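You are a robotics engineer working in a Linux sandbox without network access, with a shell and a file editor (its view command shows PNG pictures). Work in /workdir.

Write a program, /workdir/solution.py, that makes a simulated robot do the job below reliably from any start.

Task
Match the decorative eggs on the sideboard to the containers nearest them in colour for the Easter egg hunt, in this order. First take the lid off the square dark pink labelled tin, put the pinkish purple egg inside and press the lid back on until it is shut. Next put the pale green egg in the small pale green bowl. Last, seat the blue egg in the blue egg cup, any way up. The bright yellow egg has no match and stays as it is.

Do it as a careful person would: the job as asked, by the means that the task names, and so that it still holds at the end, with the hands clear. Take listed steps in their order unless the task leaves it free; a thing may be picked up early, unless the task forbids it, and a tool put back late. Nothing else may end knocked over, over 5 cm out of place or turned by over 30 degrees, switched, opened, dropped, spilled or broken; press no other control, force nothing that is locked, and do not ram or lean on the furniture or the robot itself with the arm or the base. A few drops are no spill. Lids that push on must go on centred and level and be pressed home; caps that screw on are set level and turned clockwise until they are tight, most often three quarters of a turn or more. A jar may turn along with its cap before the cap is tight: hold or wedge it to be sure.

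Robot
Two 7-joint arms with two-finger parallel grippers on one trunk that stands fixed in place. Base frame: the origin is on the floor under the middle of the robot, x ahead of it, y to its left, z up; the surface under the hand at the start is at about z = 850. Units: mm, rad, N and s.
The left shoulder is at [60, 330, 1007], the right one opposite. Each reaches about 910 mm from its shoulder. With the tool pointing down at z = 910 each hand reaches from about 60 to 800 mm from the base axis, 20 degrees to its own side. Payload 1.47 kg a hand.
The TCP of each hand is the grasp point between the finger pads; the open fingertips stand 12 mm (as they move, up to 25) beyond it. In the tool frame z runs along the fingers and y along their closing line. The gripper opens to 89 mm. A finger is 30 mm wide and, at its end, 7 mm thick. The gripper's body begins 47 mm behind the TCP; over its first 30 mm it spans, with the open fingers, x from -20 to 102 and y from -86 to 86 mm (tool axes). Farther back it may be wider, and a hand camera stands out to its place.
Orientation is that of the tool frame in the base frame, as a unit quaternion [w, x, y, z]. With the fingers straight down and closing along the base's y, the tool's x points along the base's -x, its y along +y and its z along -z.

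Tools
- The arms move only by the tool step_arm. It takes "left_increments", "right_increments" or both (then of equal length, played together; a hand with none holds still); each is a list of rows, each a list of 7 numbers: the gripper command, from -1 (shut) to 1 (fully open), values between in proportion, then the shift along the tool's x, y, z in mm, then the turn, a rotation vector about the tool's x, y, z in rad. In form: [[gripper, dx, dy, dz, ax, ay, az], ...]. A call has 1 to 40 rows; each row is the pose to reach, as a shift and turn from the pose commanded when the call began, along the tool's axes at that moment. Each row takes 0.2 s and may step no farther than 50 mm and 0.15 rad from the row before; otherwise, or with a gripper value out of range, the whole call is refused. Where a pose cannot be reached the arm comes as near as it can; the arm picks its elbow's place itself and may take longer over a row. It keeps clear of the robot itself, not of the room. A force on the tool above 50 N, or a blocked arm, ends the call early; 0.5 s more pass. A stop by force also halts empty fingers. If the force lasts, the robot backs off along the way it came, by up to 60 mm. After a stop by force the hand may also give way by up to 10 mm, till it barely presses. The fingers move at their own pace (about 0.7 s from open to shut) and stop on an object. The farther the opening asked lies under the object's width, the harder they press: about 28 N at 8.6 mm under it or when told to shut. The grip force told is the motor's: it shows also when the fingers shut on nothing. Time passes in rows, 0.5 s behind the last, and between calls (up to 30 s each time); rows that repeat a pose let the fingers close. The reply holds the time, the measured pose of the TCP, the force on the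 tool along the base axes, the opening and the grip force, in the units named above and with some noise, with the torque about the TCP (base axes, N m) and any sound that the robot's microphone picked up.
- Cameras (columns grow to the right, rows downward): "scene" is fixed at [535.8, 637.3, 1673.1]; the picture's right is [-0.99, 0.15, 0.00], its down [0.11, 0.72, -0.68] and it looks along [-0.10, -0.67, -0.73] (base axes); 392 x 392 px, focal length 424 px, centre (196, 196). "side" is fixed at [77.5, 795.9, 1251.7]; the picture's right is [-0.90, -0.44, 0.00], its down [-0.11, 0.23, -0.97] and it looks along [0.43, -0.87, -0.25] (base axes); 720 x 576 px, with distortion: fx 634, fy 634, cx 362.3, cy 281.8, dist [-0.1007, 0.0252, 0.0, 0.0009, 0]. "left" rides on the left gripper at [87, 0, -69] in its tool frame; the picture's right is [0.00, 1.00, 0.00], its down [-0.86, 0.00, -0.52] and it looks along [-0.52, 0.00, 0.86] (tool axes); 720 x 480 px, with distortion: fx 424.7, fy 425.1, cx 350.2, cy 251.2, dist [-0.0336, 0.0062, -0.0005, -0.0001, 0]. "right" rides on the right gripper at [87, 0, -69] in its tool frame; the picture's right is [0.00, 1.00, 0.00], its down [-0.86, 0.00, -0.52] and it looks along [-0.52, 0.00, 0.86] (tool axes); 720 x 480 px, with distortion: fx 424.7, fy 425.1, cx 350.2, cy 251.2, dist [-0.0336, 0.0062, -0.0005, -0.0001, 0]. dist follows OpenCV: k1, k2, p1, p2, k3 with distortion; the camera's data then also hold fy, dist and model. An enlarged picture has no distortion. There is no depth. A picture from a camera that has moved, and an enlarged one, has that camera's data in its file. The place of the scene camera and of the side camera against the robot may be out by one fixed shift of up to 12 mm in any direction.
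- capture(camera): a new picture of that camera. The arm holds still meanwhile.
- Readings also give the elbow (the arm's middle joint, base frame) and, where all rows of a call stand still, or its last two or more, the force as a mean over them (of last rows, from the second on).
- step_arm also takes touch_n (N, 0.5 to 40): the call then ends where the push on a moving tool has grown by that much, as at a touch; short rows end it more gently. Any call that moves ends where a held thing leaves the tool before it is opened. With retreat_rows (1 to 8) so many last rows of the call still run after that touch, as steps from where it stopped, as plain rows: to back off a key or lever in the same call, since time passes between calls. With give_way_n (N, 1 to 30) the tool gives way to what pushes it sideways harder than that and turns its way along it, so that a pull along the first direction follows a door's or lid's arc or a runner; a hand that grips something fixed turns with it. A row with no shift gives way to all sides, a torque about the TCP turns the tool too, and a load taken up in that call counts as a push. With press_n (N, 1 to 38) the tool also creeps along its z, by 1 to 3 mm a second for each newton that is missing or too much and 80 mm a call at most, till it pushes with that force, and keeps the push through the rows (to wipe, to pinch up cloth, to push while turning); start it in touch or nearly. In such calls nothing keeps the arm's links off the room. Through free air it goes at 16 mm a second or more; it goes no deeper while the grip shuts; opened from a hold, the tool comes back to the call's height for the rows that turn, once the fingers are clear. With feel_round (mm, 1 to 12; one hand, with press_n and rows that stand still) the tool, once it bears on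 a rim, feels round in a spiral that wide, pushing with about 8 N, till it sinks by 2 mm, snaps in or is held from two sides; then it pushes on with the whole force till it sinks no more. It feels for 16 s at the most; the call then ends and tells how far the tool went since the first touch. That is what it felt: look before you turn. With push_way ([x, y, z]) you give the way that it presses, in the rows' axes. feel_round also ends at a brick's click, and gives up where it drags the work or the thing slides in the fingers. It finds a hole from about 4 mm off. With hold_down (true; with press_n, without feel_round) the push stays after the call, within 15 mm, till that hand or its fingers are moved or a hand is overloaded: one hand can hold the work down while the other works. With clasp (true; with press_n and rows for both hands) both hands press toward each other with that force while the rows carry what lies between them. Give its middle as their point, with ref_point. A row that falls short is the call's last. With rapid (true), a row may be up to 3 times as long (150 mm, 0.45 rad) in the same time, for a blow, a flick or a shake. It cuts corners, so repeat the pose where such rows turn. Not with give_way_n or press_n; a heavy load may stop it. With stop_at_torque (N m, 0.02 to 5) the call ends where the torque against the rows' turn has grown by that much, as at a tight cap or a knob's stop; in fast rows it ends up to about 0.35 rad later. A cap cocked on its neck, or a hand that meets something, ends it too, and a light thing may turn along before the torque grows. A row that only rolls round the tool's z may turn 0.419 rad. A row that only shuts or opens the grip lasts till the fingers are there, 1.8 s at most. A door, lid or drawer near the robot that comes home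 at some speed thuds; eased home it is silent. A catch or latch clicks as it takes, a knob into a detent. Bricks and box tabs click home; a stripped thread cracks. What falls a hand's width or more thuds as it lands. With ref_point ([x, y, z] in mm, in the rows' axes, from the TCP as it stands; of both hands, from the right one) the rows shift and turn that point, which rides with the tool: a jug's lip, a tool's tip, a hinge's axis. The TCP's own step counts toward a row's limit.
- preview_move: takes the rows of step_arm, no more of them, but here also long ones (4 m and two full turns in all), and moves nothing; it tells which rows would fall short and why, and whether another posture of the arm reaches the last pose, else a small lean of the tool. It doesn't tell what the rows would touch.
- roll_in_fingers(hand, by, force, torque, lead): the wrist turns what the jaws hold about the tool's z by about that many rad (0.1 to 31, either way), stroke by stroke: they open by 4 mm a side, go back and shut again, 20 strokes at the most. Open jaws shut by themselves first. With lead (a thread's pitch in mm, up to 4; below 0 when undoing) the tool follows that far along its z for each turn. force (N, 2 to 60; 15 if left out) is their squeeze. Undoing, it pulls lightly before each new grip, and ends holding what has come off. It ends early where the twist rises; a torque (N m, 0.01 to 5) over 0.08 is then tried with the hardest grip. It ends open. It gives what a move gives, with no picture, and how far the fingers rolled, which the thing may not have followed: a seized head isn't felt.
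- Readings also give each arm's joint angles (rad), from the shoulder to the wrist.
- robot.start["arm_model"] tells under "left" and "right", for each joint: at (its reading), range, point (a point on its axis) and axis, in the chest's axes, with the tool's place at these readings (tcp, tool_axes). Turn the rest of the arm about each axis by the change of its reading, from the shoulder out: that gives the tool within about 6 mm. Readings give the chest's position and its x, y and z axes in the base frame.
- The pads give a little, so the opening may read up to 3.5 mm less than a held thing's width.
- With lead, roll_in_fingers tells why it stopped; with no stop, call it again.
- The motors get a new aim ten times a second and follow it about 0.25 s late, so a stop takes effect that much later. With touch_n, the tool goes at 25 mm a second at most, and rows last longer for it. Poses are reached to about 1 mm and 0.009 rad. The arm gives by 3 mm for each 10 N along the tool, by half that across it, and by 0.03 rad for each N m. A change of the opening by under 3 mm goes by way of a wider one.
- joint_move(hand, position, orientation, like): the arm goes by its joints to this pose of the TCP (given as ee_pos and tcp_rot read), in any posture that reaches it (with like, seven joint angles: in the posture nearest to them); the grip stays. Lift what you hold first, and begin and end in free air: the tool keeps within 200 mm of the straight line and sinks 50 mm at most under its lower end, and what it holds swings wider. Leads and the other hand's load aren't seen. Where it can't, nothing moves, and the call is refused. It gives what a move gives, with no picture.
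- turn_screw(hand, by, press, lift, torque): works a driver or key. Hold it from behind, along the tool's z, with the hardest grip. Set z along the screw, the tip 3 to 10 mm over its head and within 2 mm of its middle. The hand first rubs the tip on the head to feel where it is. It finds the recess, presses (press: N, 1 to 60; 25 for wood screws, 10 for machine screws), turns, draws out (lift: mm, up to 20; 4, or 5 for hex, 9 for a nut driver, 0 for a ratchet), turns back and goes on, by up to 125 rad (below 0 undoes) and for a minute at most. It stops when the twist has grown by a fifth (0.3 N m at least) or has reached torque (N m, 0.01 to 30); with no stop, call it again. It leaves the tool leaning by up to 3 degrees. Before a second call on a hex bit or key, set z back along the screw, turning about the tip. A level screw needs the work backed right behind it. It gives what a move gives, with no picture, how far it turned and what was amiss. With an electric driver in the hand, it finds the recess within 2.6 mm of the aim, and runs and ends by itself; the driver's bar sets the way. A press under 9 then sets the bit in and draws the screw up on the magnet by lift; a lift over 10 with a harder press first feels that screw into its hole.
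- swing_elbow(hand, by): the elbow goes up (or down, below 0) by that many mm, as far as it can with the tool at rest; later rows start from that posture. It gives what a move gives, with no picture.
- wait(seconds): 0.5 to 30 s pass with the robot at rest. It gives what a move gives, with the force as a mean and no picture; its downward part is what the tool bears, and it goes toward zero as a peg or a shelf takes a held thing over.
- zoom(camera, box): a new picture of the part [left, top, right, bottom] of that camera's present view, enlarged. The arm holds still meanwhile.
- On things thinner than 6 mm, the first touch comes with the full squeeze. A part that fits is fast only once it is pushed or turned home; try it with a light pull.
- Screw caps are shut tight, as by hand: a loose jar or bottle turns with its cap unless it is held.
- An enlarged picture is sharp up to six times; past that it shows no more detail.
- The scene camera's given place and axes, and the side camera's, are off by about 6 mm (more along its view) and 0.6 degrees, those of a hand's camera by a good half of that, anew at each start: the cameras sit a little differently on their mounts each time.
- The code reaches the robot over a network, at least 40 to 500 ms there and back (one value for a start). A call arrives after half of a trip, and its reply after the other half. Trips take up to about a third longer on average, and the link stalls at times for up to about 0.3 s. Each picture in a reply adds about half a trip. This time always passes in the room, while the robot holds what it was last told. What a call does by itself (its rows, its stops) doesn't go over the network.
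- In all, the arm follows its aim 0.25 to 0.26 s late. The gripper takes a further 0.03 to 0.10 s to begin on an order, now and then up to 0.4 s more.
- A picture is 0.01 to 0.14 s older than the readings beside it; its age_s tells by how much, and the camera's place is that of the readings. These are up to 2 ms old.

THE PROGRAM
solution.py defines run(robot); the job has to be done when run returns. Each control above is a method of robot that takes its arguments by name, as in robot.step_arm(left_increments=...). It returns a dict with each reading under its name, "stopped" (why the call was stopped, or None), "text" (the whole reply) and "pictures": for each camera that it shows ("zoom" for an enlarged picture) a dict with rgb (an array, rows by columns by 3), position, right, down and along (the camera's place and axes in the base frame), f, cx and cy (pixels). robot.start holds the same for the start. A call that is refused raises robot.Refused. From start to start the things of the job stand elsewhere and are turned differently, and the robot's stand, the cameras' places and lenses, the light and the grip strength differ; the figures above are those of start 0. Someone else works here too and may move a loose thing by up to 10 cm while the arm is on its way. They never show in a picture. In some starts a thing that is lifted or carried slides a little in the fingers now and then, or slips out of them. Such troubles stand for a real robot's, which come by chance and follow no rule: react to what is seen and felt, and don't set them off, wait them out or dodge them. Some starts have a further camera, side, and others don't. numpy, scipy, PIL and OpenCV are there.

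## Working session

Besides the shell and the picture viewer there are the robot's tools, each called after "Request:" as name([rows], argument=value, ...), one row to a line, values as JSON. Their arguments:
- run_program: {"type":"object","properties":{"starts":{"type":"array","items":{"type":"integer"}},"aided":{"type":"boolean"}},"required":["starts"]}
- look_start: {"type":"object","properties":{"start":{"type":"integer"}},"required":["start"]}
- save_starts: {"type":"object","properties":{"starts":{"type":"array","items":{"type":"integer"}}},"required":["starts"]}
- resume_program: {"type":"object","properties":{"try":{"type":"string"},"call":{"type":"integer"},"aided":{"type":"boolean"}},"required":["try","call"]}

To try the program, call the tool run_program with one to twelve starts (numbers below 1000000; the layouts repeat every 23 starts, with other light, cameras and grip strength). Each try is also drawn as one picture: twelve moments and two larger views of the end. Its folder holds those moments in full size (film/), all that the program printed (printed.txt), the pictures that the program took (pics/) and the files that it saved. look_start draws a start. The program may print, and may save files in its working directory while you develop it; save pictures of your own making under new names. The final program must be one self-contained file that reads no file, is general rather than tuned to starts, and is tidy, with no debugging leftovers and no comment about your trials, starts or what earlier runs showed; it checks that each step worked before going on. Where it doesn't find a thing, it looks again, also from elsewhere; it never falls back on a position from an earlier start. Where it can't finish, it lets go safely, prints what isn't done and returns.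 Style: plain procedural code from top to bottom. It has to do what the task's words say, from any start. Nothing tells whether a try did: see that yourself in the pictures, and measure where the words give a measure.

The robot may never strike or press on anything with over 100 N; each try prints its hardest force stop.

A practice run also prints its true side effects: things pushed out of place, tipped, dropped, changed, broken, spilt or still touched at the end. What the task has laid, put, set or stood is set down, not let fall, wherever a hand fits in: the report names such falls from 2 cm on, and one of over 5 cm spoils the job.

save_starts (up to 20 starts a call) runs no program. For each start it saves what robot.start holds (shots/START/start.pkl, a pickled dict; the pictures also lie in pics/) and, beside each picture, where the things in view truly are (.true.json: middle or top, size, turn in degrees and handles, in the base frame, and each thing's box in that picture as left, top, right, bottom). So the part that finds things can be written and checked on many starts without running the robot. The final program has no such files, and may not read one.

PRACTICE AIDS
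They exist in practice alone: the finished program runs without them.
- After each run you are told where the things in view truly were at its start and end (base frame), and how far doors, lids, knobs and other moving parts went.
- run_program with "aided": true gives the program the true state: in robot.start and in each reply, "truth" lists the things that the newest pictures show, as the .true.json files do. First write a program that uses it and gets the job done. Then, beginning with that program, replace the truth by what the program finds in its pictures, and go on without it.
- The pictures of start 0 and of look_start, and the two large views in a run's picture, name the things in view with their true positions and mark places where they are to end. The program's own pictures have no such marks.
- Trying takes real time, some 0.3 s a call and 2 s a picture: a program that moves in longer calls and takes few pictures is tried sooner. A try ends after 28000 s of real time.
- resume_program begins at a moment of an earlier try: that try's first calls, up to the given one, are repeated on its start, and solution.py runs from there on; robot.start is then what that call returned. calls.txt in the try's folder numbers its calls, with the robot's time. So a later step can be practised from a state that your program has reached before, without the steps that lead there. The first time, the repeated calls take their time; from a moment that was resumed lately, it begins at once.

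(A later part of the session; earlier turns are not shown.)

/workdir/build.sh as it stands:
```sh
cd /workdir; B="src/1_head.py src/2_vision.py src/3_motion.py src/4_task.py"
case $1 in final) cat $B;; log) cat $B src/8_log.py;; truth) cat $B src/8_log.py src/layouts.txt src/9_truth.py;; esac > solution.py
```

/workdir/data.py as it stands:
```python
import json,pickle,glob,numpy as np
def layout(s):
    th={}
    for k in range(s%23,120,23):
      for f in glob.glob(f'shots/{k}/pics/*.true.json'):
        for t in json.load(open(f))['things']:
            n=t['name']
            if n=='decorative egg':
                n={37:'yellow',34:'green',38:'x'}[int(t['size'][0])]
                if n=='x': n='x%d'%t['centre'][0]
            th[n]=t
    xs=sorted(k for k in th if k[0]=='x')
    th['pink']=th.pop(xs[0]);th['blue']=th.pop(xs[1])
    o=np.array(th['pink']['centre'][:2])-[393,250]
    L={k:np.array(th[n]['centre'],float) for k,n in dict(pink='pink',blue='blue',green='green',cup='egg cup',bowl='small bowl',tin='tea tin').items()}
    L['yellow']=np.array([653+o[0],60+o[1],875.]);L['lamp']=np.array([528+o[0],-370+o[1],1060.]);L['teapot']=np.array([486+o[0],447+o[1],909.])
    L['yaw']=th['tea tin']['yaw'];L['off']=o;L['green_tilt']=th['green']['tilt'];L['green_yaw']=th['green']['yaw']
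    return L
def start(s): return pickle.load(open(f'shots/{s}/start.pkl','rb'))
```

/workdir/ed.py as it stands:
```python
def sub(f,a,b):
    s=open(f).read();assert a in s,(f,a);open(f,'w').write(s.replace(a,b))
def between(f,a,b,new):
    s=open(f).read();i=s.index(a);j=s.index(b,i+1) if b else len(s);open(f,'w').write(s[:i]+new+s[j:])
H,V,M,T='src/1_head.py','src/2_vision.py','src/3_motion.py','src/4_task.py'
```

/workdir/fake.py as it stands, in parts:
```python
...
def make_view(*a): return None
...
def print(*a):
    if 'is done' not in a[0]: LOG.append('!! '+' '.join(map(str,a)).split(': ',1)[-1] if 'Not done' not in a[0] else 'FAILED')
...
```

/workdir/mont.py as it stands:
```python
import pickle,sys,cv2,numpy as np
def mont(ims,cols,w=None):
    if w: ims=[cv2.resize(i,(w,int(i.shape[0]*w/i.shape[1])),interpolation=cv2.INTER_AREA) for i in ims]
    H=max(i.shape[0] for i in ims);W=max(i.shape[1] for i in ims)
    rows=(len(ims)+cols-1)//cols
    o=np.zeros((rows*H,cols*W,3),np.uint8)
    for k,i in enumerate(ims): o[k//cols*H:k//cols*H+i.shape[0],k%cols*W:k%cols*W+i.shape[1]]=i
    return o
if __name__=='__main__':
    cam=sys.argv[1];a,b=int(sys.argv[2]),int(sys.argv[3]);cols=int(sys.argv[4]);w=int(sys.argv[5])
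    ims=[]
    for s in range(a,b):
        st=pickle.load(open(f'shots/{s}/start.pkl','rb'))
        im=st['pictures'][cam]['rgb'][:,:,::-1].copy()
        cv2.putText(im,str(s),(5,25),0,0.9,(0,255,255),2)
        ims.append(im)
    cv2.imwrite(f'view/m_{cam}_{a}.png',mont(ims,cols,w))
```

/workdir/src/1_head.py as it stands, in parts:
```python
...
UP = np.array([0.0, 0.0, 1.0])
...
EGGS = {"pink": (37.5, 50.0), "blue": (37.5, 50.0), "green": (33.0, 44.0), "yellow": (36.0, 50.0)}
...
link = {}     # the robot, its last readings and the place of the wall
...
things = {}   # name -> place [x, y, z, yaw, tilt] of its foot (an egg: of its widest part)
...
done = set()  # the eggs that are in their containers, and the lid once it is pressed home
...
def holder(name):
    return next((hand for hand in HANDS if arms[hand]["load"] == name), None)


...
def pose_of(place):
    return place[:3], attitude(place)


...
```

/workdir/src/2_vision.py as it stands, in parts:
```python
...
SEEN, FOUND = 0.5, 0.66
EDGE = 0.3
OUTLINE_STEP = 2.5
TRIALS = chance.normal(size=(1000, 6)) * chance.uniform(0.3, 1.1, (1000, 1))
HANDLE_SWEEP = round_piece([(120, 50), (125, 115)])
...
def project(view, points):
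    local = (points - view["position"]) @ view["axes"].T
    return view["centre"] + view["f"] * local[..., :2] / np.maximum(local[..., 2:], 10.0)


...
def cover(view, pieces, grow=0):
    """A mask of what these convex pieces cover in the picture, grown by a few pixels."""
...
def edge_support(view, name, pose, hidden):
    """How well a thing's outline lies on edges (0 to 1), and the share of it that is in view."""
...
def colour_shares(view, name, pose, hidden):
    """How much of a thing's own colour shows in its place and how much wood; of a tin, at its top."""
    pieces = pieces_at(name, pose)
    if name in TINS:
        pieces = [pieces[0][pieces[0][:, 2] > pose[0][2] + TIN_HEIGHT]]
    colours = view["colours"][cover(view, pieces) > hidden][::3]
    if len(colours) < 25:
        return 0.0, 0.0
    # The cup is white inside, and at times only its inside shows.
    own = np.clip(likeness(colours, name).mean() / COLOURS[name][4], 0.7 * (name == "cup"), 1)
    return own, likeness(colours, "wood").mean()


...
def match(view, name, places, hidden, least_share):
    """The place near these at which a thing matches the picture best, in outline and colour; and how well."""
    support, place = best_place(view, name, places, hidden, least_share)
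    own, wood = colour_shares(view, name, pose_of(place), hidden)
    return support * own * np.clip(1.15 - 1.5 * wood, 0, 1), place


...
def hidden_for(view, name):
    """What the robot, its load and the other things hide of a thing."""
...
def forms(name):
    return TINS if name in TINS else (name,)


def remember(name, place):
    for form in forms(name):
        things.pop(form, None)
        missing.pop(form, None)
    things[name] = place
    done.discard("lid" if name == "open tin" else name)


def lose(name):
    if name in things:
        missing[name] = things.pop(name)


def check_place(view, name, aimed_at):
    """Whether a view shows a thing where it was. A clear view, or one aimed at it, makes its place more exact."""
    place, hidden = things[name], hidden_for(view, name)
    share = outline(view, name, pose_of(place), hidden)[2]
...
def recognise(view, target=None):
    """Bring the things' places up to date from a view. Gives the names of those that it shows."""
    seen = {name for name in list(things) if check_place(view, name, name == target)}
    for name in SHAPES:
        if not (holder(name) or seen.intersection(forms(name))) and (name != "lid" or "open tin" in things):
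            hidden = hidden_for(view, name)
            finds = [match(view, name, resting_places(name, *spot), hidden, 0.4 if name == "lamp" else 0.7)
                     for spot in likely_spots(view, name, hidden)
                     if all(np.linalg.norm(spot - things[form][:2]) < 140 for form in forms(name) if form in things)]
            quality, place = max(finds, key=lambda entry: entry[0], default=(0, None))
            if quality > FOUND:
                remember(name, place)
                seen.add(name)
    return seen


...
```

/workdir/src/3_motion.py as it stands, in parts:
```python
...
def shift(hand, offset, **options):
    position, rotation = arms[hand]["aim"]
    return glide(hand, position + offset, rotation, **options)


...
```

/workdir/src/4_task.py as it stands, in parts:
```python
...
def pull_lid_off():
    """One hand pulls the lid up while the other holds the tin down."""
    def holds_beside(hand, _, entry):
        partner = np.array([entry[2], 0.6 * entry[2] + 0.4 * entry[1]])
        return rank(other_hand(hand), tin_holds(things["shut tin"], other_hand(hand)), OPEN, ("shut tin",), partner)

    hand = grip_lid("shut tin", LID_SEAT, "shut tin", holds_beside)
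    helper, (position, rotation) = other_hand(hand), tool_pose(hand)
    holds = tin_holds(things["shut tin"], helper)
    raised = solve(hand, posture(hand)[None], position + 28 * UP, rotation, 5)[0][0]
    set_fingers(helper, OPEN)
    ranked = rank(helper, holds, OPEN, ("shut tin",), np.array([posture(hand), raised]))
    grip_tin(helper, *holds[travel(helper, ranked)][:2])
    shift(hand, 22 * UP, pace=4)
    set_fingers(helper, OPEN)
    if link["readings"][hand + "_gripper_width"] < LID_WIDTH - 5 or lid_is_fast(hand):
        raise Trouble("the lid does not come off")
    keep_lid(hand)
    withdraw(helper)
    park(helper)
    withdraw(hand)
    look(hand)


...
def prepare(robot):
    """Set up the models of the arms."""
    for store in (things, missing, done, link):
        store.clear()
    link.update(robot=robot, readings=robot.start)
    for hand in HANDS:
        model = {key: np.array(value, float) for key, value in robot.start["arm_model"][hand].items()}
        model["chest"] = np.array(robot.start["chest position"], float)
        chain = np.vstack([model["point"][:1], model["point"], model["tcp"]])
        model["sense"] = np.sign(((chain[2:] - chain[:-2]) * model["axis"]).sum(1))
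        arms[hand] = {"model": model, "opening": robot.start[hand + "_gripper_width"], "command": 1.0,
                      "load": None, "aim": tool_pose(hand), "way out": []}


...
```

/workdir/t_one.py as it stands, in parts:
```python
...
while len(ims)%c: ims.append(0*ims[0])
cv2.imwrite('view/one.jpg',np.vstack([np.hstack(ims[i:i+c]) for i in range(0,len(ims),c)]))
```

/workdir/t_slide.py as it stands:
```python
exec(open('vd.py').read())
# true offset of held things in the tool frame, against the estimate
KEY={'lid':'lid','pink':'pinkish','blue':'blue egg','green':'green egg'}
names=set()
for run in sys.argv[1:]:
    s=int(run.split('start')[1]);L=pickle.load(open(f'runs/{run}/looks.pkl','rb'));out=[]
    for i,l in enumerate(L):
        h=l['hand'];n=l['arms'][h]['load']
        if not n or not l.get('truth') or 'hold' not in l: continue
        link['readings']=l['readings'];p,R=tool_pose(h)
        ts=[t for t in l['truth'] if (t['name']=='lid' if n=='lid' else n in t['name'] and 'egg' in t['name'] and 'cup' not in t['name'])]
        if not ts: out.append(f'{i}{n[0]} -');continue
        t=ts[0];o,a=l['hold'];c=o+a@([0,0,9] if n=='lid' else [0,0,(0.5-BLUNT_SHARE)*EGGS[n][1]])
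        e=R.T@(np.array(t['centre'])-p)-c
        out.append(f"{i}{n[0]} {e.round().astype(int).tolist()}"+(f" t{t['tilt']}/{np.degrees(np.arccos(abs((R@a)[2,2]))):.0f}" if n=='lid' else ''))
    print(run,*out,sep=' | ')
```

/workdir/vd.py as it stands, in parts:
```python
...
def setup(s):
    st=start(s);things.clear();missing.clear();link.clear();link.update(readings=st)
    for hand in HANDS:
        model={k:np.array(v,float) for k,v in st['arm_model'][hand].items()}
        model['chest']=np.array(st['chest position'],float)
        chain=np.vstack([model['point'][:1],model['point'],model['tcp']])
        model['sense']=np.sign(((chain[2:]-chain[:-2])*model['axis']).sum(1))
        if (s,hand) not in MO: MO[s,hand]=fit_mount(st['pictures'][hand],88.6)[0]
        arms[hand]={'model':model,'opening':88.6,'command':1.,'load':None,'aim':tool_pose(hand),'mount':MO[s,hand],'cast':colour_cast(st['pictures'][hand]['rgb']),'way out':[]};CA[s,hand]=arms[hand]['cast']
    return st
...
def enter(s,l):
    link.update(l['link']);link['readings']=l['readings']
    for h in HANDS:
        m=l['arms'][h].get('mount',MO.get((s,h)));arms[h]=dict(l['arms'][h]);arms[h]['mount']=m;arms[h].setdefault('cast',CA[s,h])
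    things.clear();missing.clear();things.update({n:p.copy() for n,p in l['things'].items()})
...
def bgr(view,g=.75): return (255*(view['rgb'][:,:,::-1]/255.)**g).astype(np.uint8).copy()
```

```bash
cd /workdir && python - <<'E'
from ed import *
sub(V,'''    colours = view["colours"][cover(view, pieces) > hidden][::3]
''','''    colours = view["colours"][(cover(view, pieces) > hidden) & (view["rgb"].max(-1) < GLARE)][::3]
''')
sub(V,'EDGE = 0.3\n','EDGE = 0.3\nGLARE = 235\n')
sub(V,'''    things[name] = place
    done.discard("lid" if name == "open tin" else name)
''','''    things[name] = place
    done.discard(name)


def may_stand(name):
    """Whether a thing can be on the sideboard in this form, after what has been done."""
    if name == "shut tin":
        return not holder("lid") and "lid" not in things
    if name == "open tin":
        return link["lid pulled"] and "lid" not in done
    return not holder(name) and (name != "lid" or "open tin" in things)
''')
sub(V,'''        if not (holder(name) or seen.intersection(forms(name))) and (name != "lid" or "open tin" in things):
''','''        if may_stand(name) and not seen.intersection(forms(name)):
''')
sub(T,'''    shift(hand, 22 * UP, pace=4)
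''','''    link["lid pulled"] = True
    shift(hand, 22 * UP, pace=4)
''')
sub(T,'link.update(robot=robot, readings=robot.start)','link.update({"robot": robot, "readings": robot.start, "lid pulled": False})')
sub('vd.py','link.update(readings=st)','link.update({"readings":st,"lid pulled":False})')
sub('vd.py',"link['readings']=l['readings']","link['readings']=l['readings'];link['lid pulled']='open tin' in l['things'] or l['link'].get('lid pulled',False)")
E
export OMP_NUM_THREADS=1; (python t_replay.py 021_start8 021_start11 021_start13 021_start14 021_start15 021_start16 021_start17 021_start18 021_start19 021_start20 021_start21 021_start22 > /tmp/r1.txt &  python t_start.py 0 100 > /tmp/r2.txt; wait); cat /tmp/r1.txt /tmp/r2.txt | cut -c1-220
```

```text
021_start8 10 differs {'lamp'}
021_start11 37 differs {'open tin', 'shut tin'}
021_start11 38 lost {'open tin'}
021_start22 14 differs {'lamp'}
blue 325 [1.49 3.26 4.02] (np.float64(4.022920492998203), '021_start14', 26)
blue* 11 [2.51 3.83 4.88] (np.float64(4.993613757612743), '021_start14', 27)
bowl 373 [2.33 5.76 7.03] (np.float64(7.428697095219144), '021_start14', 27)
bowl* 35 [1.67 2.45 4.17] (np.float64(4.807776335551223), '021_start8', 30)
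cup 383 [1.12 2.1  2.61] (np.float64(2.6060545775059225), '021_start18', 8)
cup* 25 [0.62 1.53 2.01] (np.float64(2.0095396322282246), '021_start14', 31)
green 248 [1.23 2.98 4.02] (np.float64(4.015629484466709), '021_start14', 8)
green* 11 [0.56 1.25 1.45] (np.float64(1.4726766528064172), '021_start14', 20)
lamp 397 [2.62 3.58 6.68] (np.float64(6.6831722497637385), '021_start11', 45)
lamp* 2 [5.35 6.42 6.66] (np.float64(6.6831722497637385), '021_start11', 36)
lid 37 [1.2  1.96 2.21] (np.float64(2.246914151482685), '021_start16', 11)
lid* 13 [1.1  1.62 1.68] (np.float64(1.681723195344201), '021_start11', 14)
open tin 129 [1.52 2.34 3.04] (np.float64(3.041417981288543), '021_start17', 5)
open tin* 50 [1.38 2.33 2.76] (np.float64(2.7875760402598124), '021_start8', 9)
pink 84 [1.62 3.   3.03] (np.float64(3.0306966931842445), '021_start18', 4)
pink* 12 [1.   1.84 1.99] (np.float64(2.010650911841595), '021_start21', 7)
shut tin 215 [2.07 3.51 4.43] (np.float64(5.078370999702341), '021_start21', 1)
shut tin* 14 [1.35 2.54 4.18] (np.float64(4.429324993220091), '021_start15', 30)
teapot 408 [4.03 6.24 7.27] (np.float64(7.27112411105209), '021_start13', 33)
yellow 408 [2.17 4.55 8.47] (np.float64(8.468778557650316), '021_start21', 33)
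2 missing teapot
4 off yellow [10.33 -1.67 -3.5  26.25  1.57]
17 pose yellow [  2.39  -0.95  -3.5  -11.14   1.57]
21 pose yellow [ 8.4   1.05 -3.5  21.55  1.57]
27 pose yellow [ 5.14  0.73 -3.5  28.79  1.57]
31 off bowl [-10.66  -1.15   0.     0.     0.  ]
40 missing cup
48 missing green
51 missing teapot
52 off yellow [ 8.82  4.21 -3.5  20.65  1.57]
82 off bowl [-9.68 -4.38  0.    0.    0.  ]
1.355785412788391
wall [-0.81  0.    0.  ] [2.17 0.   0.  ] [9. 0. 0.]
lamp [-0.66  0.06  0.  ] [1.94 1.61 0.  ] [5.36 3.75 0.  ]
teapot [2.82 3.28 0.  ] [1.49 2.05 0.  ] [7.37 6.91 0.  ]
bowl [-2.67 -0.83  0.  ] [2.18 1.62 0.  ] [10.66  5.23  0.  ]
cup [-0.18 -0.49  0.  ] [1.58 1.09 0.  ] [5.39 3.47 0.  ]
shut tin [-0.11 -0.62  0.44] [1.33 1.34 1.4 ] [4.5  5.91 5.75]
pink [-0.12 -0.57 -1.4 ] [1.34 1.3  1.01] [4.99 6.02 5.14]
blue [-0.44 -0.6  -1.99] [1.43 1.   0.73] [6.26 3.12 4.88]
yellow [-0.29 -0.55  0.  ] [2.74 1.51 0.  ] [10.33  4.21  0.  ]
green [-0.49 -0.29  0.65] [1.91 1.35 3.82] [ 6.98  4.6  34.43]
('blue', np.False_) 275 [0.   0.01 0.3 ] [(0.78, 40, 'r', 0.7), (0.49, 98, 'r', 0.7), (0.38, 69, 'r', 0.7), (0.36, 54, 'r', 0.7)]
('blue', np.True_) 225 [0.99 0.99 1.  ] [(0.98, 6, 'r', 0.7), (0.98, 7, 'r', 0.7), (0.98, 9, 'r', 0.7), (0.98, 56, 'r', 0.7)]
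('bowl', np.False_) 299 [0.   0.02 0.38] [(1.0, 31, 'l', 0.7), (0.96, 82, 'r', 0.7), (0.58, 81, 'l', 0.7), (0.51, 37, 'l', 0.7)]
('bowl', np.True_) 190 [0.49 0.96 0.99] [(0.16, 53, 'r', 0.7), (0.18, 75, 'r', 0.7), (0.19, 73, 'r', 0.7), (0.2, 39, 'r', 0.7)]
('cup', np.False_) 304 [0.05 0.1  0.36] [(0.45, 94, 'r', 0.7), (0.45, 25, 'r', 0.7), (0.45, 2, 'r', 0.7), (0.43, 28, 'r', 0.7)]
('cup', np.True_) 197 [0.92 0.98 1.  ] [(0.23, 63, 'l', 0.45), (0.51, 51, 'r', 0.7), (0.61, 40, 'r', 0.7), (0.68, 94, 'l', 0.45)]
('green', np.False_) 242 [0.  0.  0.4] [(0.62, 98, 'r', 0.7), (0.6, 22, 'r', 0.7), (0.59, 99, 'r', 0.7), (0.57, 37, 'r', 0.7)]
('green', np.True_) 236 [0.97 1.   1.  ] [(0.0, 5, 'l', 0.45), (0.0, 5, 'l', 0.7), (0.29, 98, 'r', 0.7), (0.3, 75, 'r', 0.7)]
('lamp', np.False_) 193 [0.01 0.05 0.36] [(0.47, 10, 'r', 0.4), (0.45, 78, 'r', 0.4), (0.45, 50, 'r', 0.4), (0.44, 29, 'r', 0.4)]
('lamp', np.True_) 126 [0.31 0.88 0.97] [(0.07, 58, 'l', 0.45), (0.1, 13, 'l', 0.45), (0.1, 29, 'l', 0.4), (0.1, 33, 'l', 0.45)]
('pink', np.False_) 335 [0.   0.   0.02] [(0.05, 55, 'r', 0.7), (0.05, 51, 'r', 0.7), (0.05, 24, 'r', 0.7), (0.04, 96, 'r', 0.7)]
('pink', np.True_) 235 [0.86 0.99 1.  ] [(0.01, 31, 'r', 0.7), (0.06, 90, 'r', 0.7), (0.11, 6, 'r', 0.7), (0.18, 87, 'r', 0.7)]
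('shut tin', np.False_) 20 [0.   0.04 0.17] [(0.5, 2, 'r', 0.7), (0.22, 94, 'r', 0.7), (0.16, 25, 'r', 0.7), (0.12, 99, 'l', 0.7)]
('shut tin', np.True_) 201 [0.   0.88 0.93] [(0.0, 2, 'l', 0.45), (0.0, 12, 'l', 0.45), (0.0, 17, 'l', 0.45), (0.0, 20, 'l', 0.45)]
('teapot', np.False_) 191 [0.   0.01 0.05] [(0.11, 55, 'r', 0.7), (0.09, 67, 'r', 0.7), (0.09, 17, 'r', 0.7), (0.09, 17, 'r', 0.7)]
('teapot', np.True_) 101 [0.83 0.88 0.89] [(0.17, 98, 'r', 0.7), (0.54, 51, 'l', 0.7), (0.65, 2, 'l', 0.7), (0.7, 9, 'l', 0.7)]
('yellow', np.False_) 132 [0. 0. 0.] [(0.93, 31, 'l', 0.45), (0.84, 51, 'l', 0.45), (0.67, 4, 'r', 0.7), (0.0, 99, 'r', 0.7)]
('yellow', np.True_) 199 [0.94 0.97 0.99] [(0.16, 34, 'r', 0.7), (0.19, 70, 'r', 0.7), (0.23, 12, 'r', 0.7), (0.37, 57, 'r', 0.7)]
```

```bash
cd /workdir && cat > x3.py <<'E'
exec(open('vd.py').read())
ims=[]
for S,h,n in ((5,'left','green'),(40,'right','cup'),(48,'left','green'),(48,'right','green'),(98,'right','green'),(2,'right','shut tin')):
    st=setup(S);T,w=TT[S%23];link['wall']=w;v=make_view(h,st['pictures'][h]);things.update(T);hid=hidden_for(v,n);p=T[n];o=[]
    for GLARE in (235,256):
        q,f=match(v,n,[p],hid,.7);o+=[q,*colour_shares(v,n,pose_of(f),hid)]
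    print(S,h,n,np.array(o),np.array(edge_support(v,n,pose_of(f),hid)))
    im=bgr(v,1);c=project(v,f[:3]+[0,0,30*(n not in EGGS)]).astype(int);im=cv2.copyMakeBorder(im,80,80,80,80,0);ims.append(cv2.resize(im[c[1]:c[1]+160,c[0]:c[0]+160],(320,320)))
cv2.imwrite('view/one.jpg',np.hstack(ims))
E
python x3.py
```

```text
5 left green [0. 0. 0. 0. 0. 0.] [0.99 0.19]
40 right cup [0.61 1.   0.   0.61 1.   0.  ] [0.98 0.55]
48 left green [0.67 1.   0.   0.67 1.   0.  ] [0.89 0.61]
48 right green [0. 0. 0. 0. 0. 0.] [0. 0.]
98 right green [0.21 0.86 0.   0.21 0.86 0.  ] [0.98 0.34]
2 right shut tin [0.83 1.   0.   0.83 1.   0.  ] [0.82 0.95]
```

View /workdir/view/one.jpg

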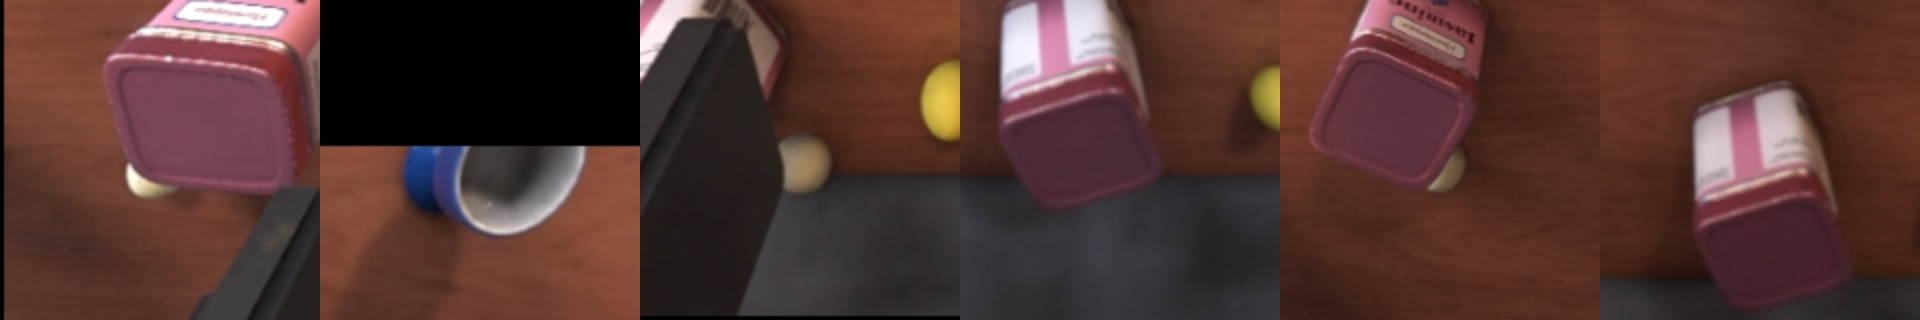

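```bash
cd /workdir && bash build.sh log && python -c "import solution"
```

```text
(no output)
```

Request:
run_program(starts=[22,11,100,101,102,103,104,105,106,107,108,109], aided=true)

```text
start 22: the program ran to its end; ended at 466 s after 243 calls; force stops 0; side effects: none; picture: runs/022_start22/film.png
truly, at the start (base frame, mm): tea tin middle [477.0, -136.0, 906.0], turned 66.0 degrees; decorative egg middle [443.0, 200.0, 868.0], turned 180.0 degrees; decorative egg middle [600.0, -182.0, 872.0], turned 108.0 degrees; small bowl middle [684.0, 158.0, 873.0], turned -88.0 degrees; decorative egg middle [513.0, 100.0, 868.0], turned 180.0 degrees; egg cup middle [539.0, -25.0, 881.0], turned -9.0 degrees; lid middle [477.0, -136.0, 957.0], turned 66.0 degrees; table lamp switch middle [494.0, -420.0, 942.0], slid to -0.0 (shut 0.0, open 2.0); table lamp middle [578.0, -420.0, 1060.0], turned -90.0 degrees
truly, at the end (base frame, mm): tea tin middle [480.0, -138.0, 906.0], turned 67.0 degrees; decorative egg middle [466.0, -137.0, 872.0], turned -136.0 degrees; decorative egg middle [681.0, 132.0, 874.0], turned 111.0 degrees; small bowl middle [684.0, 158.0, 873.0], turned -88.0 degrees; decorative egg middle [538.0, -27.0, 906.0], turned -132.0 degrees; egg cup middle [539.0, -25.0, 881.0], turned -9.0 degrees; lid middle [480.0, -138.0, 957.0], turned 67.0 degrees
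truly, parts that move: table lamp switch slides from 0 (shut) to 2 (open) mm: -0 at the start, -0 to -0 on the way, -0 at the end; top right sideboard drawer slides from 0 (shut) to 338 (open) mm: 0 at the start, 0 to 0 on the way, 0 at the end; top left sideboard drawer slides from 0 (shut) to 338 (open) mm: 0 at the start, 0 to 0 on the way, 0 at the end
[268] Trouble: the lid does not go over the rim.
[464] The job is done.
[464] cpu 51 calls 243 taps 34

start 11: the program ran to its end; ended at 294 s after 142 calls; force stops 0; side effects: none; picture: runs/022_start11/film.png
truly, at the start (base frame, mm): tea tin middle [479.0, -124.0, 906.0], turned -163.0 degrees; decorative egg middle [443.0, 250.0, 868.0], turned 180.0 degrees; decorative egg middle [629.0, -172.0, 872.0], turned -145.0 degrees; small bowl middle [691.0, 191.0, 873.0], turned -59.0 degrees; decorative egg middle [513.0, 150.0, 868.0], turned 180.0 degrees; egg cup middle [608.0, 2.0, 881.0], turned 81.0 degrees; lid middle [479.0, -124.0, 957.0], turned -163.0 degrees; teapot lid middle [536.0, 447.0, 979.0], turned -120.0 degrees
truly, at the end (base frame, mm): tea tin middle [478.0, -127.0, 906.0], turned -163.0 degrees; decorative egg middle [490.0, -126.0, 872.0], turned 76.0 degrees; decorative egg middle [713.0, 181.0, 873.0], turned -115.0 degrees; small bowl middle [691.0, 191.0, 873.0], turned -59.0 degrees; decorative egg middle [609.0, 1.0, 905.0], turned 178.0 degrees; egg cup middle [608.0, 2.0, 881.0], turned 81.0 degrees; lid middle [478.0, -127.0, 957.0], turned 107.0 degrees; table lamp switch middle [494.0, -370.0, 942.0], slid to -0.0 (shut 0.0, open 2.0)
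truly, parts that move: table lamp switch slides from 0 (shut) to 2 (open) mm: -0 at the start, -0 to -0 on the way, -0 at the end; top right sideboard drawer slides from 0 (shut) to 338 (open) mm: 0 at the start, 0 to 0 on the way, 0 at the end; top left sideboard drawer slides from 0 (shut) to 338 (open) mm: 0 at the start, 0 to 0 on the way, 0 at the end
[293] The job is done.
[293] cpu 46 calls 142 taps 3

start 100: the program ran to its end; ended at 290 s after 152 calls; force stops 0; side effects: none; picture: runs/022_start100/film.png
truly, at the start (base frame, mm): tea tin middle [461.0, -202.0, 906.0], turned -143.0 degrees; decorative egg middle [443.0, 200.0, 868.0], turned -180.0 degrees; decorative egg middle [640.0, -67.0, 872.0], turned -36.0 degrees; small bowl middle [646.0, 139.0, 873.0], turned 49.0 degrees; decorative egg middle [513.0, 100.0, 868.0], turned -180.0 degrees; egg cup middle [397.0, 118.0, 881.0], turned 30.0 degrees; lid middle [461.0, -202.0, 957.0], turned -143.0 degrees; teapot lid middle [536.0, 397.0, 979.0], turned -120.0 degrees; table lamp switch middle [494.0, -420.0, 942.0], slid to -0.0 (shut 0.0, open 2.0); teapot middle [538.0, 400.0, 909.0], turned -120.0 degrees; table lamp middle [578.0, -420.0, 1060.0], turned -90.0 degrees
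truly, at the end (base frame, mm): tea tin middle [462.0, -203.0, 906.0], turned -143.0 degrees; decorative egg middle [474.0, -198.0, 872.0], turned 171.0 degrees; decorative egg middle [651.0, 139.0, 878.0], turned -22.0 degrees; small bowl middle [646.0, 139.0, 873.0], turned 49.0 degrees; decorative egg middle [397.0, 120.0, 906.0], turned -18.0 degrees; egg cup middle [397.0, 118.0, 881.0], turned 30.0 degrees; lid middle [462.0, -203.0, 957.0], turned 128.0 degrees
truly, parts that move: table lamp switch slides from 0 (shut) to 2 (open) mm: -0 at the start, -0 to -0 on the way, -0 at the end; top right sideboard drawer slides from 0 (shut) to 338 (open) mm: 0 at the start, 0 to 0 on the way, 0 at the end; top left sideboard drawer slides from 0 (shut) to 338 (open) mm: 0 at the start, 0 to 0 on the way, 0 at the end; kettle switch turns from 0 (shut) to 14 (open) degrees: 0 at the start, 0 to 0 on the way, 0 at the end; kettle lid turns from 0 (shut) to 82 (open) degrees: -0 at the start, -0 to -0 on the way, -0 at the end
[289] The job is done.
[289] cpu 49 calls 152 taps 1

start 101: the program ran to its end; ended at 340 s after 178 calls; force stops 0; side effects: none; picture: runs/022_start101/film.png
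truly, at the start (base frame, mm): tea tin middle [352.0, -153.0, 906.0], turned -117.0 degrees; decorative egg middle [393.0, 250.0, 868.0], turned 180.0 degrees; decorative egg middle [507.0, -207.0, 872.0], turned -83.0 degrees; small bowl middle [618.0, 175.0, 873.0], turned -97.0 degrees; decorative egg middle [463.0, 150.0, 868.0], turned 180.0 degrees; egg cup middle [527.0, -33.0, 881.0], turned 131.0 degrees; lid middle [352.0, -153.0, 957.0], turned -117.0 degrees; table lamp switch middle [444.0, -370.0, 942.0], slid to -0.0 (shut 0.0, open 2.0); table lamp middle [528.0, -370.0, 1060.0], turned -90.0 degrees
truly, at the end (base frame, mm): tea tin middle [349.0, -153.0, 906.0], turned -117.0 degrees; decorative egg middle [359.0, -155.0, 872.0], turned 121.0 degrees; decorative egg middle [610.0, 162.0, 873.0], turned -15.0 degrees; small bowl middle [618.0, 175.0, 873.0], turned -97.0 degrees; decorative egg middle [527.0, -35.0, 906.0], turned 168.0 degrees; egg cup middle [527.0, -33.0, 881.0], turned 131.0 degrees; lid middle [349.0, -153.0, 957.0], turned -118.0 degrees; table lamp switch middle [444.0, -370.0, 942.0], slid to -0.0 (shut 0.0, open 2.0)
truly, parts that move: table lamp switch slides from 0 (shut) to 2 (open) mm: -0 at the start, -0 to -0 on the way, -0 at the end; top right sideboard drawer slides from 0 (shut) to 338 (open) mm: 0 at the start, 0 to 0 on the way, 0 at the end; top left sideboard drawer slides from 0 (shut) to 338 (open) mm: 0 at the start, 0 to 0 on the way, 0 at the end
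[266] slid green hold [ 1.5 -0.  11.5] d [ 4.3 -0.  -3.4] [ 0. -0. -0.]
[339] The job is done.
[339] cpu 50 calls 178 taps 15

start 102: the program ran to its end; ended at 301 s after 147 calls; force stops 0; side effects: none; picture: runs/022_start102/film.png
truly, at the start (base frame, mm): tea tin middle [405.0, -115.0, 906.0], turned -58.0 degrees; decorative egg middle [393.0, 200.0, 868.0], turned 180.0 degrees; decorative egg middle [561.0, -249.0, 872.0], turned 67.0 degrees; small bowl middle [637.0, 148.0, 873.0], turned -113.0 degrees; decorative egg middle [463.0, 100.0, 868.0], turned 180.0 degrees; egg cup middle [544.0, -114.0, 881.0], turned -72.0 degrees; lid middle [405.0, -115.0, 957.0], turned -58.0 degrees; table lamp switch middle [444.0, -420.0, 942.0], slid to -0.0 (shut 0.0, open 2.0); table lamp middle [528.0, -420.0, 1060.0], turned -90.0 degrees; teapot lid middle [486.0, 397.0, 979.0], turned -120.0 degrees
truly, at the end (base frame, mm): tea tin middle [409.0, -116.0, 906.0], turned -57.0 degrees; decorative egg middle [417.0, -110.0, 872.0], turned 167.0 degrees; decorative egg middle [631.0, 125.0, 873.0], turned -80.0 degrees; small bowl middle [637.0, 148.0, 873.0], turned -113.0 degrees; decorative egg middle [543.0, -116.0, 906.0], turned 164.0 degrees; egg cup middle [544.0, -114.0, 881.0], turned -72.0 degrees; lid middle [409.0, -116.0, 957.0], turned -57.0 degrees; teapot lid middle [486.0, 397.0, 979.0], turned -120.0 degrees; table lamp switch middle [444.0, -420.0, 942.0], slid to -0.0 (shut 0.0, open 2.0)
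truly, parts that move: table lamp switch slides from 0 (shut) to 2 (open) mm: -0 at the start, -0 to -0 on the way, -0 at the end; top right sideboard drawer slides from 0 (shut) to 338 (open) mm: 0 at the start, 0 to 0 on the way, 0 at the end; top left sideboard drawer slides from 0 (shut) to 338 (open) mm: 0 at the start, 0 to 0 on the way, 0 at the end
[299] The job is done.
[299] cpu 47 calls 147 taps 1

start 103: the program ran to its end; ended at 283 s after 154 calls; force stops 0; side effects: none; picture: runs/022_start103/film.png
truly, at the start (base frame, mm): tea tin middle [479.0, -124.0, 906.0], turned -163.0 degrees; decorative egg middle [443.0, 250.0, 868.0], turned -180.0 degrees; decorative egg middle [629.0, -172.0, 872.0], turned -145.0 degrees; small bowl middle [691.0, 191.0, 873.0], turned -59.0 degrees; decorative egg middle [513.0, 150.0, 868.0], turned -180.0 degrees; egg cup middle [608.0, 2.0, 881.0], turned 81.0 degrees; lid middle [479.0, -124.0, 957.0], turned -163.0 degrees; table lamp switch middle [494.0, -370.0, 942.0], slid to -0.0 (shut 0.0, open 2.0); table lamp middle [578.0, -370.0, 1060.0], turned -90.0 degrees
truly, at the end (base frame, mm): tea tin middle [478.0, -123.0, 906.0], turned -163.0 degrees; decorative egg middle [480.0, -113.0, 872.0], turned 144.0 degrees; decorative egg middle [704.0, 168.0, 873.0], turned -175.0 degrees; small bowl middle [691.0, 191.0, 873.0], turned -59.0 degrees; decorative egg middle [609.0, 3.0, 905.0], turned 167.0 degrees; egg cup middle [608.0, 2.0, 881.0], turned 81.0 degrees; lid middle [478.0, -123.0, 957.0], turned 17.0 degrees; table lamp switch middle [494.0, -370.0, 942.0], slid to -0.0 (shut 0.0, open 2.0)
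truly, parts that move: table lamp switch slides from 0 (shut) to 2 (open) mm: -0 at the start, -0 to -0 on the way, -0 at the end; top right sideboard drawer slides from 0 (shut) to 338 (open) mm: 0 at the start, 0 to 0 on the way, 0 at the end; top left sideboard drawer slides from 0 (shut) to 338 (open) mm: 0 at the start, 0 to 0 on the way, 0 at the end
[282] The job is done.
[282] cpu 45 calls 154 taps 3

start 104: the program ran to its end; ended at 289 s after 153 calls; force stops 0; side effects: none; picture: runs/022_start104/film.png
truly, at the start (base frame, mm): tea tin middle [346.0, -211.0, 906.0], turned -139.0 degrees; decorative egg middle [393.0, 200.0, 868.0], turned 180.0 degrees; decorative egg middle [497.0, -222.0, 872.0], turned -149.0 degrees; small bowl middle [592.0, 143.0, 873.0], turned 70.0 degrees; decorative egg middle [463.0, 100.0, 868.0], turned 180.0 degrees; egg cup middle [374.0, 78.0, 881.0], turned 29.0 degrees; lid middle [346.0, -211.0, 957.0], turned -139.0 degrees; table lamp switch middle [444.0, -420.0, 942.0], slid to -0.0 (shut 0.0, open 2.0); table lamp middle [528.0, -420.0, 1060.0], turned -90.0 degrees
truly, at the end (base frame, mm): tea tin middle [346.0, -211.0, 906.0], turned -139.0 degrees; decorative egg middle [332.0, -208.0, 872.0], turned -172.0 degrees; decorative egg middle [596.0, 119.0, 873.0], turned -171.0 degrees; small bowl middle [592.0, 143.0, 873.0], turned 70.0 degrees; decorative egg middle [372.0, 78.0, 905.0], turned -138.0 degrees; egg cup middle [374.0, 78.0, 881.0], turned 29.0 degrees; lid middle [346.0, -211.0, 957.0], turned -139.0 degrees; teapot lid middle [486.0, 397.0, 979.0], turned -120.0 degrees; table lamp switch middle [444.0, -420.0, 942.0], slid to -0.0 (shut 0.0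, open 2.0)
truly, parts that move: table lamp switch slides from 0 (shut) to 2 (open) mm: -0 at the start, -0 to -0 on the way, -0 at the end; top right sideboard drawer slides from 0 (shut) to 338 (open) mm: 0 at the start, 0 to 0 on the way, 0 at the end; top left sideboard drawer slides from 0 (shut) to 338 (open) mm: 0 at the start, 0 to 0 on the way, 0 at the end
[288] The job is done.
[288] cpu 48 calls 153 taps 3

start 105: the program ran to its end; ended at 273 s after 140 calls; force stops 0; side effects: none; picture: runs/022_start105/film.png
truly, at the start (base frame, mm): tea tin middle [340.0, -197.0, 906.0], turned -94.0 degrees; decorative egg middle [393.0, 200.0, 868.0], turned -180.0 degrees; decorative egg middle [485.0, -124.0, 872.0], turned -154.0 degrees; small bowl middle [641.0, 136.0, 873.0], turned 116.0 degrees; decorative egg middle [463.0, 100.0, 868.0], turned -180.0 degrees; egg cup middle [601.0, -64.0, 881.0], turned 40.0 degrees; lid middle [340.0, -197.0, 957.0], turned -94.0 degrees; teapot lid middle [486.0, 397.0, 979.0], turned -120.0 degrees; decorative egg middle [653.0, 10.0, 875.0], turned -180.0 degrees; teapot middle [488.0, 400.0, 909.0], turned -120.0 degrees
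truly, at the end (base frame, mm): tea tin middle [340.0, -198.0, 906.0], turned -94.0 degrees; decorative egg middle [326.0, -196.0, 872.0], turned -140.0 degrees; decorative egg middle [637.0, 139.0, 878.0], turned -108.0 degrees; small bowl middle [641.0, 136.0, 873.0], turned 116.0 degrees; decorative egg middle [602.0, -65.0, 906.0], turned -178.0 degrees; egg cup middle [601.0, -64.0, 881.0], turned 40.0 degrees; lid middle [340.0, -198.0, 957.0], turned -94.0 degrees; teapot lid middle [486.0, 397.0, 979.0], turned -120.0 degrees; table lamp switch middle [444.0, -420.0, 942.0], slid to -0.0 (shut 0.0, open 2.0)
truly, parts that move: table lamp switch slides from 0 (shut) to 2 (open) mm: -0 at the start, -0 to -0 on the way, -0 at the end; top right sideboard drawer slides from 0 (shut) to 338 (open) mm: 0 at the start, 0 to 0 on the way, 0 at the end; top left sideboard drawer slides from 0 (shut) to 338 (open) mm: 0 at the start, 0 to 0 on the way, 0 at the end
[272] The job is done.
[272] cpu 48 calls 140 taps 3

start 106: the program ran to its end; ended at 292 s after 152 calls; force stops 0; side effects: none; picture: runs/022_start106/film.png
truly, at the start (base frame, mm): tea tin middle [474.0, -214.0, 906.0], turned -5.0 degrees; decorative egg middle [443.0, 150.0, 868.0], turned -180.0 degrees; decorative egg middle [620.0, -133.0, 872.0], turned 85.0 degrees; small bowl middle [643.0, 87.0, 873.0], turned 122.0 degrees; decorative egg middle [513.0, 50.0, 868.0], turned -180.0 degrees; egg cup middle [386.0, -45.0, 881.0], turned -115.0 degrees; lid middle [474.0, -214.0, 957.0], turned -5.0 degrees; table lamp switch middle [494.0, -470.0, 942.0], slid to -0.0 (shut 0.0, open 2.0)
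truly, at the end (base frame, mm): tea tin middle [474.0, -213.0, 906.0], turned -4.0 degrees; decorative egg middle [484.0, -213.0, 872.0], turned 136.0 degrees; decorative egg middle [618.0, 96.0, 874.0], turned 84.0 degrees; small bowl middle [643.0, 87.0, 873.0], turned 122.0 degrees; decorative egg middle [384.0, -45.0, 906.0], turned 123.0 degrees; egg cup middle [386.0, -45.0, 881.0], turned -115.0 degrees; lid middle [474.0, -213.0, 957.0], turned -4.0 degrees; teapot lid middle [536.0, 347.0, 979.0], turned -120.0 degrees
truly, parts that move: table lamp switch slides from 0 (shut) to 2 (open) mm: -0 at the start, -0 to -0 on the way, -0 at the end; top right sideboard drawer slides from 0 (shut) to 338 (open) mm: 0 at the start, 0 to 0 on the way, 0 at the end; top left sideboard drawer slides from 0 (shut) to 338 (open) mm: 0 at the start, 0 to 0 on the way, 0 at the end
[291] The job is done.
[291] cpu 47 calls 152 taps 1

start 107: the program ran to its end; ended at 240 s after 138 calls; force stops 0; side effects: none; picture: runs/022_start107/film.png
truly, at the start (base frame, mm): tea tin middle [365.0, -206.0, 906.0], turned 111.0 degrees; decorative egg middle [393.0, 150.0, 868.0], turned -180.0 degrees; decorative egg middle [574.0, -71.0, 872.0], turned -161.0 degrees; small bowl middle [586.0, 66.0, 873.0], turned 179.0 degrees; decorative egg middle [463.0, 50.0, 868.0], turned -180.0 degrees; egg cup middle [341.0, -95.0, 881.0], turned -120.0 degrees; lid middle [365.0, -206.0, 957.0], turned 111.0 degrees; table lamp switch middle [444.0, -470.0, 942.0], slid to -0.0 (shut 0.0, open 2.0); table lamp middle [528.0, -470.0, 1060.0], turned -90.0 degrees; teapot lid middle [486.0, 347.0, 979.0], turned -120.0 degrees
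truly, at the end (base frame, mm): tea tin middle [364.0, -207.0, 906.0], turned 110.0 degrees; decorative egg middle [371.0, -204.0, 872.0], turned 160.0 degrees; decorative egg middle [595.0, 37.0, 875.0], turned 169.0 degrees; small bowl middle [586.0, 66.0, 873.0], turned 179.0 degrees; decorative egg middle [340.0, -97.0, 906.0], turned 130.0 degrees; egg cup middle [341.0, -95.0, 881.0], turned -120.0 degrees; lid middle [364.0, -207.0, 957.0], turned 110.0 degrees; teapot lid middle [486.0, 347.0, 979.0], turned -120.0 degrees
truly, parts that move: table lamp switch slides from 0 (shut) to 2 (open) mm: -0 at the start, -0 to -0 on the way, -0 at the end; top right sideboard drawer slides from 0 (shut) to 338 (open) mm: 0 at the start, 0 to 0 on the way, 0 at the end; top left sideboard drawer slides from 0 (shut) to 338 (open) mm: 0 at the start, 0 to 0 on the way, 0 at the end
[239] The job is done.
[239] cpu 46 calls 138 taps 1

start 108: the program ran to its end; ended at 268 s after 148 calls; force stops 0; side effects: none; picture: runs/022_start108/film.png
truly, at the start (base frame, mm): tea tin middle [406.0, -268.0, 906.0], turned 7.0 degrees; decorative egg middle [393.0, 150.0, 868.0], turned 180.0 degrees; decorative egg middle [571.0, -66.0, 872.0], turned -172.0 degrees; small bowl middle [646.0, 82.0, 873.0], turned -87.0 degrees; decorative egg middle [463.0, 50.0, 868.0], turned 180.0 degrees; egg cup middle [352.0, 60.0, 881.0], turned -30.0 degrees; lid middle [406.0, -268.0, 957.0], turned 7.0 degrees; table lamp switch middle [444.0, -470.0, 942.0], slid to -0.0 (shut 0.0, open 2.0); teapot lid middle [486.0, 347.0, 979.0], turned -120.0 degrees; table lamp middle [528.0, -470.0, 1060.0], turned -90.0 degrees; teapot middle [488.0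, 350.0, 909.0], turned -120.0 degrees; decorative egg middle [653.0, -40.0, 875.0], turned 180.0 degrees
truly, at the end (base frame, mm): tea tin middle [407.0, -268.0, 906.0], turned 7.0 degrees; decorative egg middle [416.0, -267.0, 872.0], turned 146.0 degrees; decorative egg middle [652.0, 82.0, 878.0], turned -159.0 degrees; small bowl middle [646.0, 82.0, 873.0], turned -87.0 degrees; decorative egg middle [352.0, 60.0, 904.0], turned 127.0 degrees; egg cup middle [352.0, 60.0, 881.0], turned -30.0 degrees; lid middle [407.0, -268.0, 957.0], turned -82.0 degrees; teapot lid middle [486.0, 347.0, 979.0], turned -120.0 degrees
truly, parts that move: table lamp switch slides from 0 (shut) to 2 (open) mm: -0 at the start, -0 to -0 on the way, -0 at the end; top right sideboard drawer slides from 0 (shut) to 338 (open) mm: 0 at the start, 0 to 0 on the way, 0 at the end; top left sideboard drawer slides from 0 (shut) to 338 (open) mm: 0 at the start, 0 to 0 on the way, 0 at the end
strayed 0.2
[254] slid blue hold [9.8 0.  5. ] d [ 6.5  0.  -9.6] [-0.  0.  0.]
[267] The job is done.
[267] cpu 47 calls 148 taps 1

start 109: the program ran to its end; ended at 249 s after 133 calls; force stops 0; side effects: none; picture: runs/022_start109/film.png
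truly, at the start (base frame, mm): tea tin middle [323.0, -201.0, 906.0], turned -126.0 degrees; decorative egg middle [343.0, 200.0, 868.0], turned 180.0 degrees; decorative egg middle [576.0, -78.0, 872.0], turned -112.0 degrees; small bowl middle [630.0, 123.0, 873.0], turned -80.0 degrees; decorative egg middle [413.0, 100.0, 868.0], turned 180.0 degrees; egg cup middle [272.0, 12.0, 881.0], turned -94.0 degrees; lid middle [323.0, -201.0, 957.0], turned -126.0 degrees; table lamp switch middle [394.0, -420.0, 942.0], slid to -0.0 (shut 0.0, open 2.0); teapot lid middle [436.0, 397.0, 979.0], turned -120.0 degrees; decorative egg middle [603.0, 10.0, 875.0], turned 180.0 degrees; table lamp middle [478.0, -420.0, 1060.0], turned -90.0 degrees
truly, at the end (base frame, mm): tea tin middle [322.0, -200.0, 906.0], turned -126.0 degrees; decorative egg middle [327.0, -194.0, 872.0], turned -175.0 degrees; decorative egg middle [628.0, 150.0, 874.0], turned -164.0 degrees; small bowl middle [630.0, 123.0, 873.0], turned -80.0 degrees; decorative egg middle [273.0, 14.0, 906.0], turned 127.0 degrees; egg cup middle [272.0, 12.0, 881.0], turned -94.0 degrees; lid middle [322.0, -200.0, 957.0], turned -126.0 degrees; teapot lid middle [436.0, 397.0, 979.0], turned -120.0 degrees; table lamp switch middle [394.0, -420.0, 942.0], slid to -0.0 (shut 0.0, open 2.0)
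truly, parts that move: table lamp switch slides from 0 (shut) to 2 (open) mm: -0 at the start, -0 to -0 on the way, -0 at the end; top right sideboard drawer slides from 0 (shut) to 338 (open) mm: 0 at the start, 0 to 0 on the way, 0 at the end; top left sideboard drawer slides from 0 (shut) to 338 (open) mm: 0 at the start, 0 to 0 on the way, 0 at the end
[228] slid blue hold [ 3.4  0.  11.8] d [ 1.7  0.  -2.8] [ 0. -0.  0.]
[248] The job is done.
[248] cpu 44 calls 133 taps 1
```

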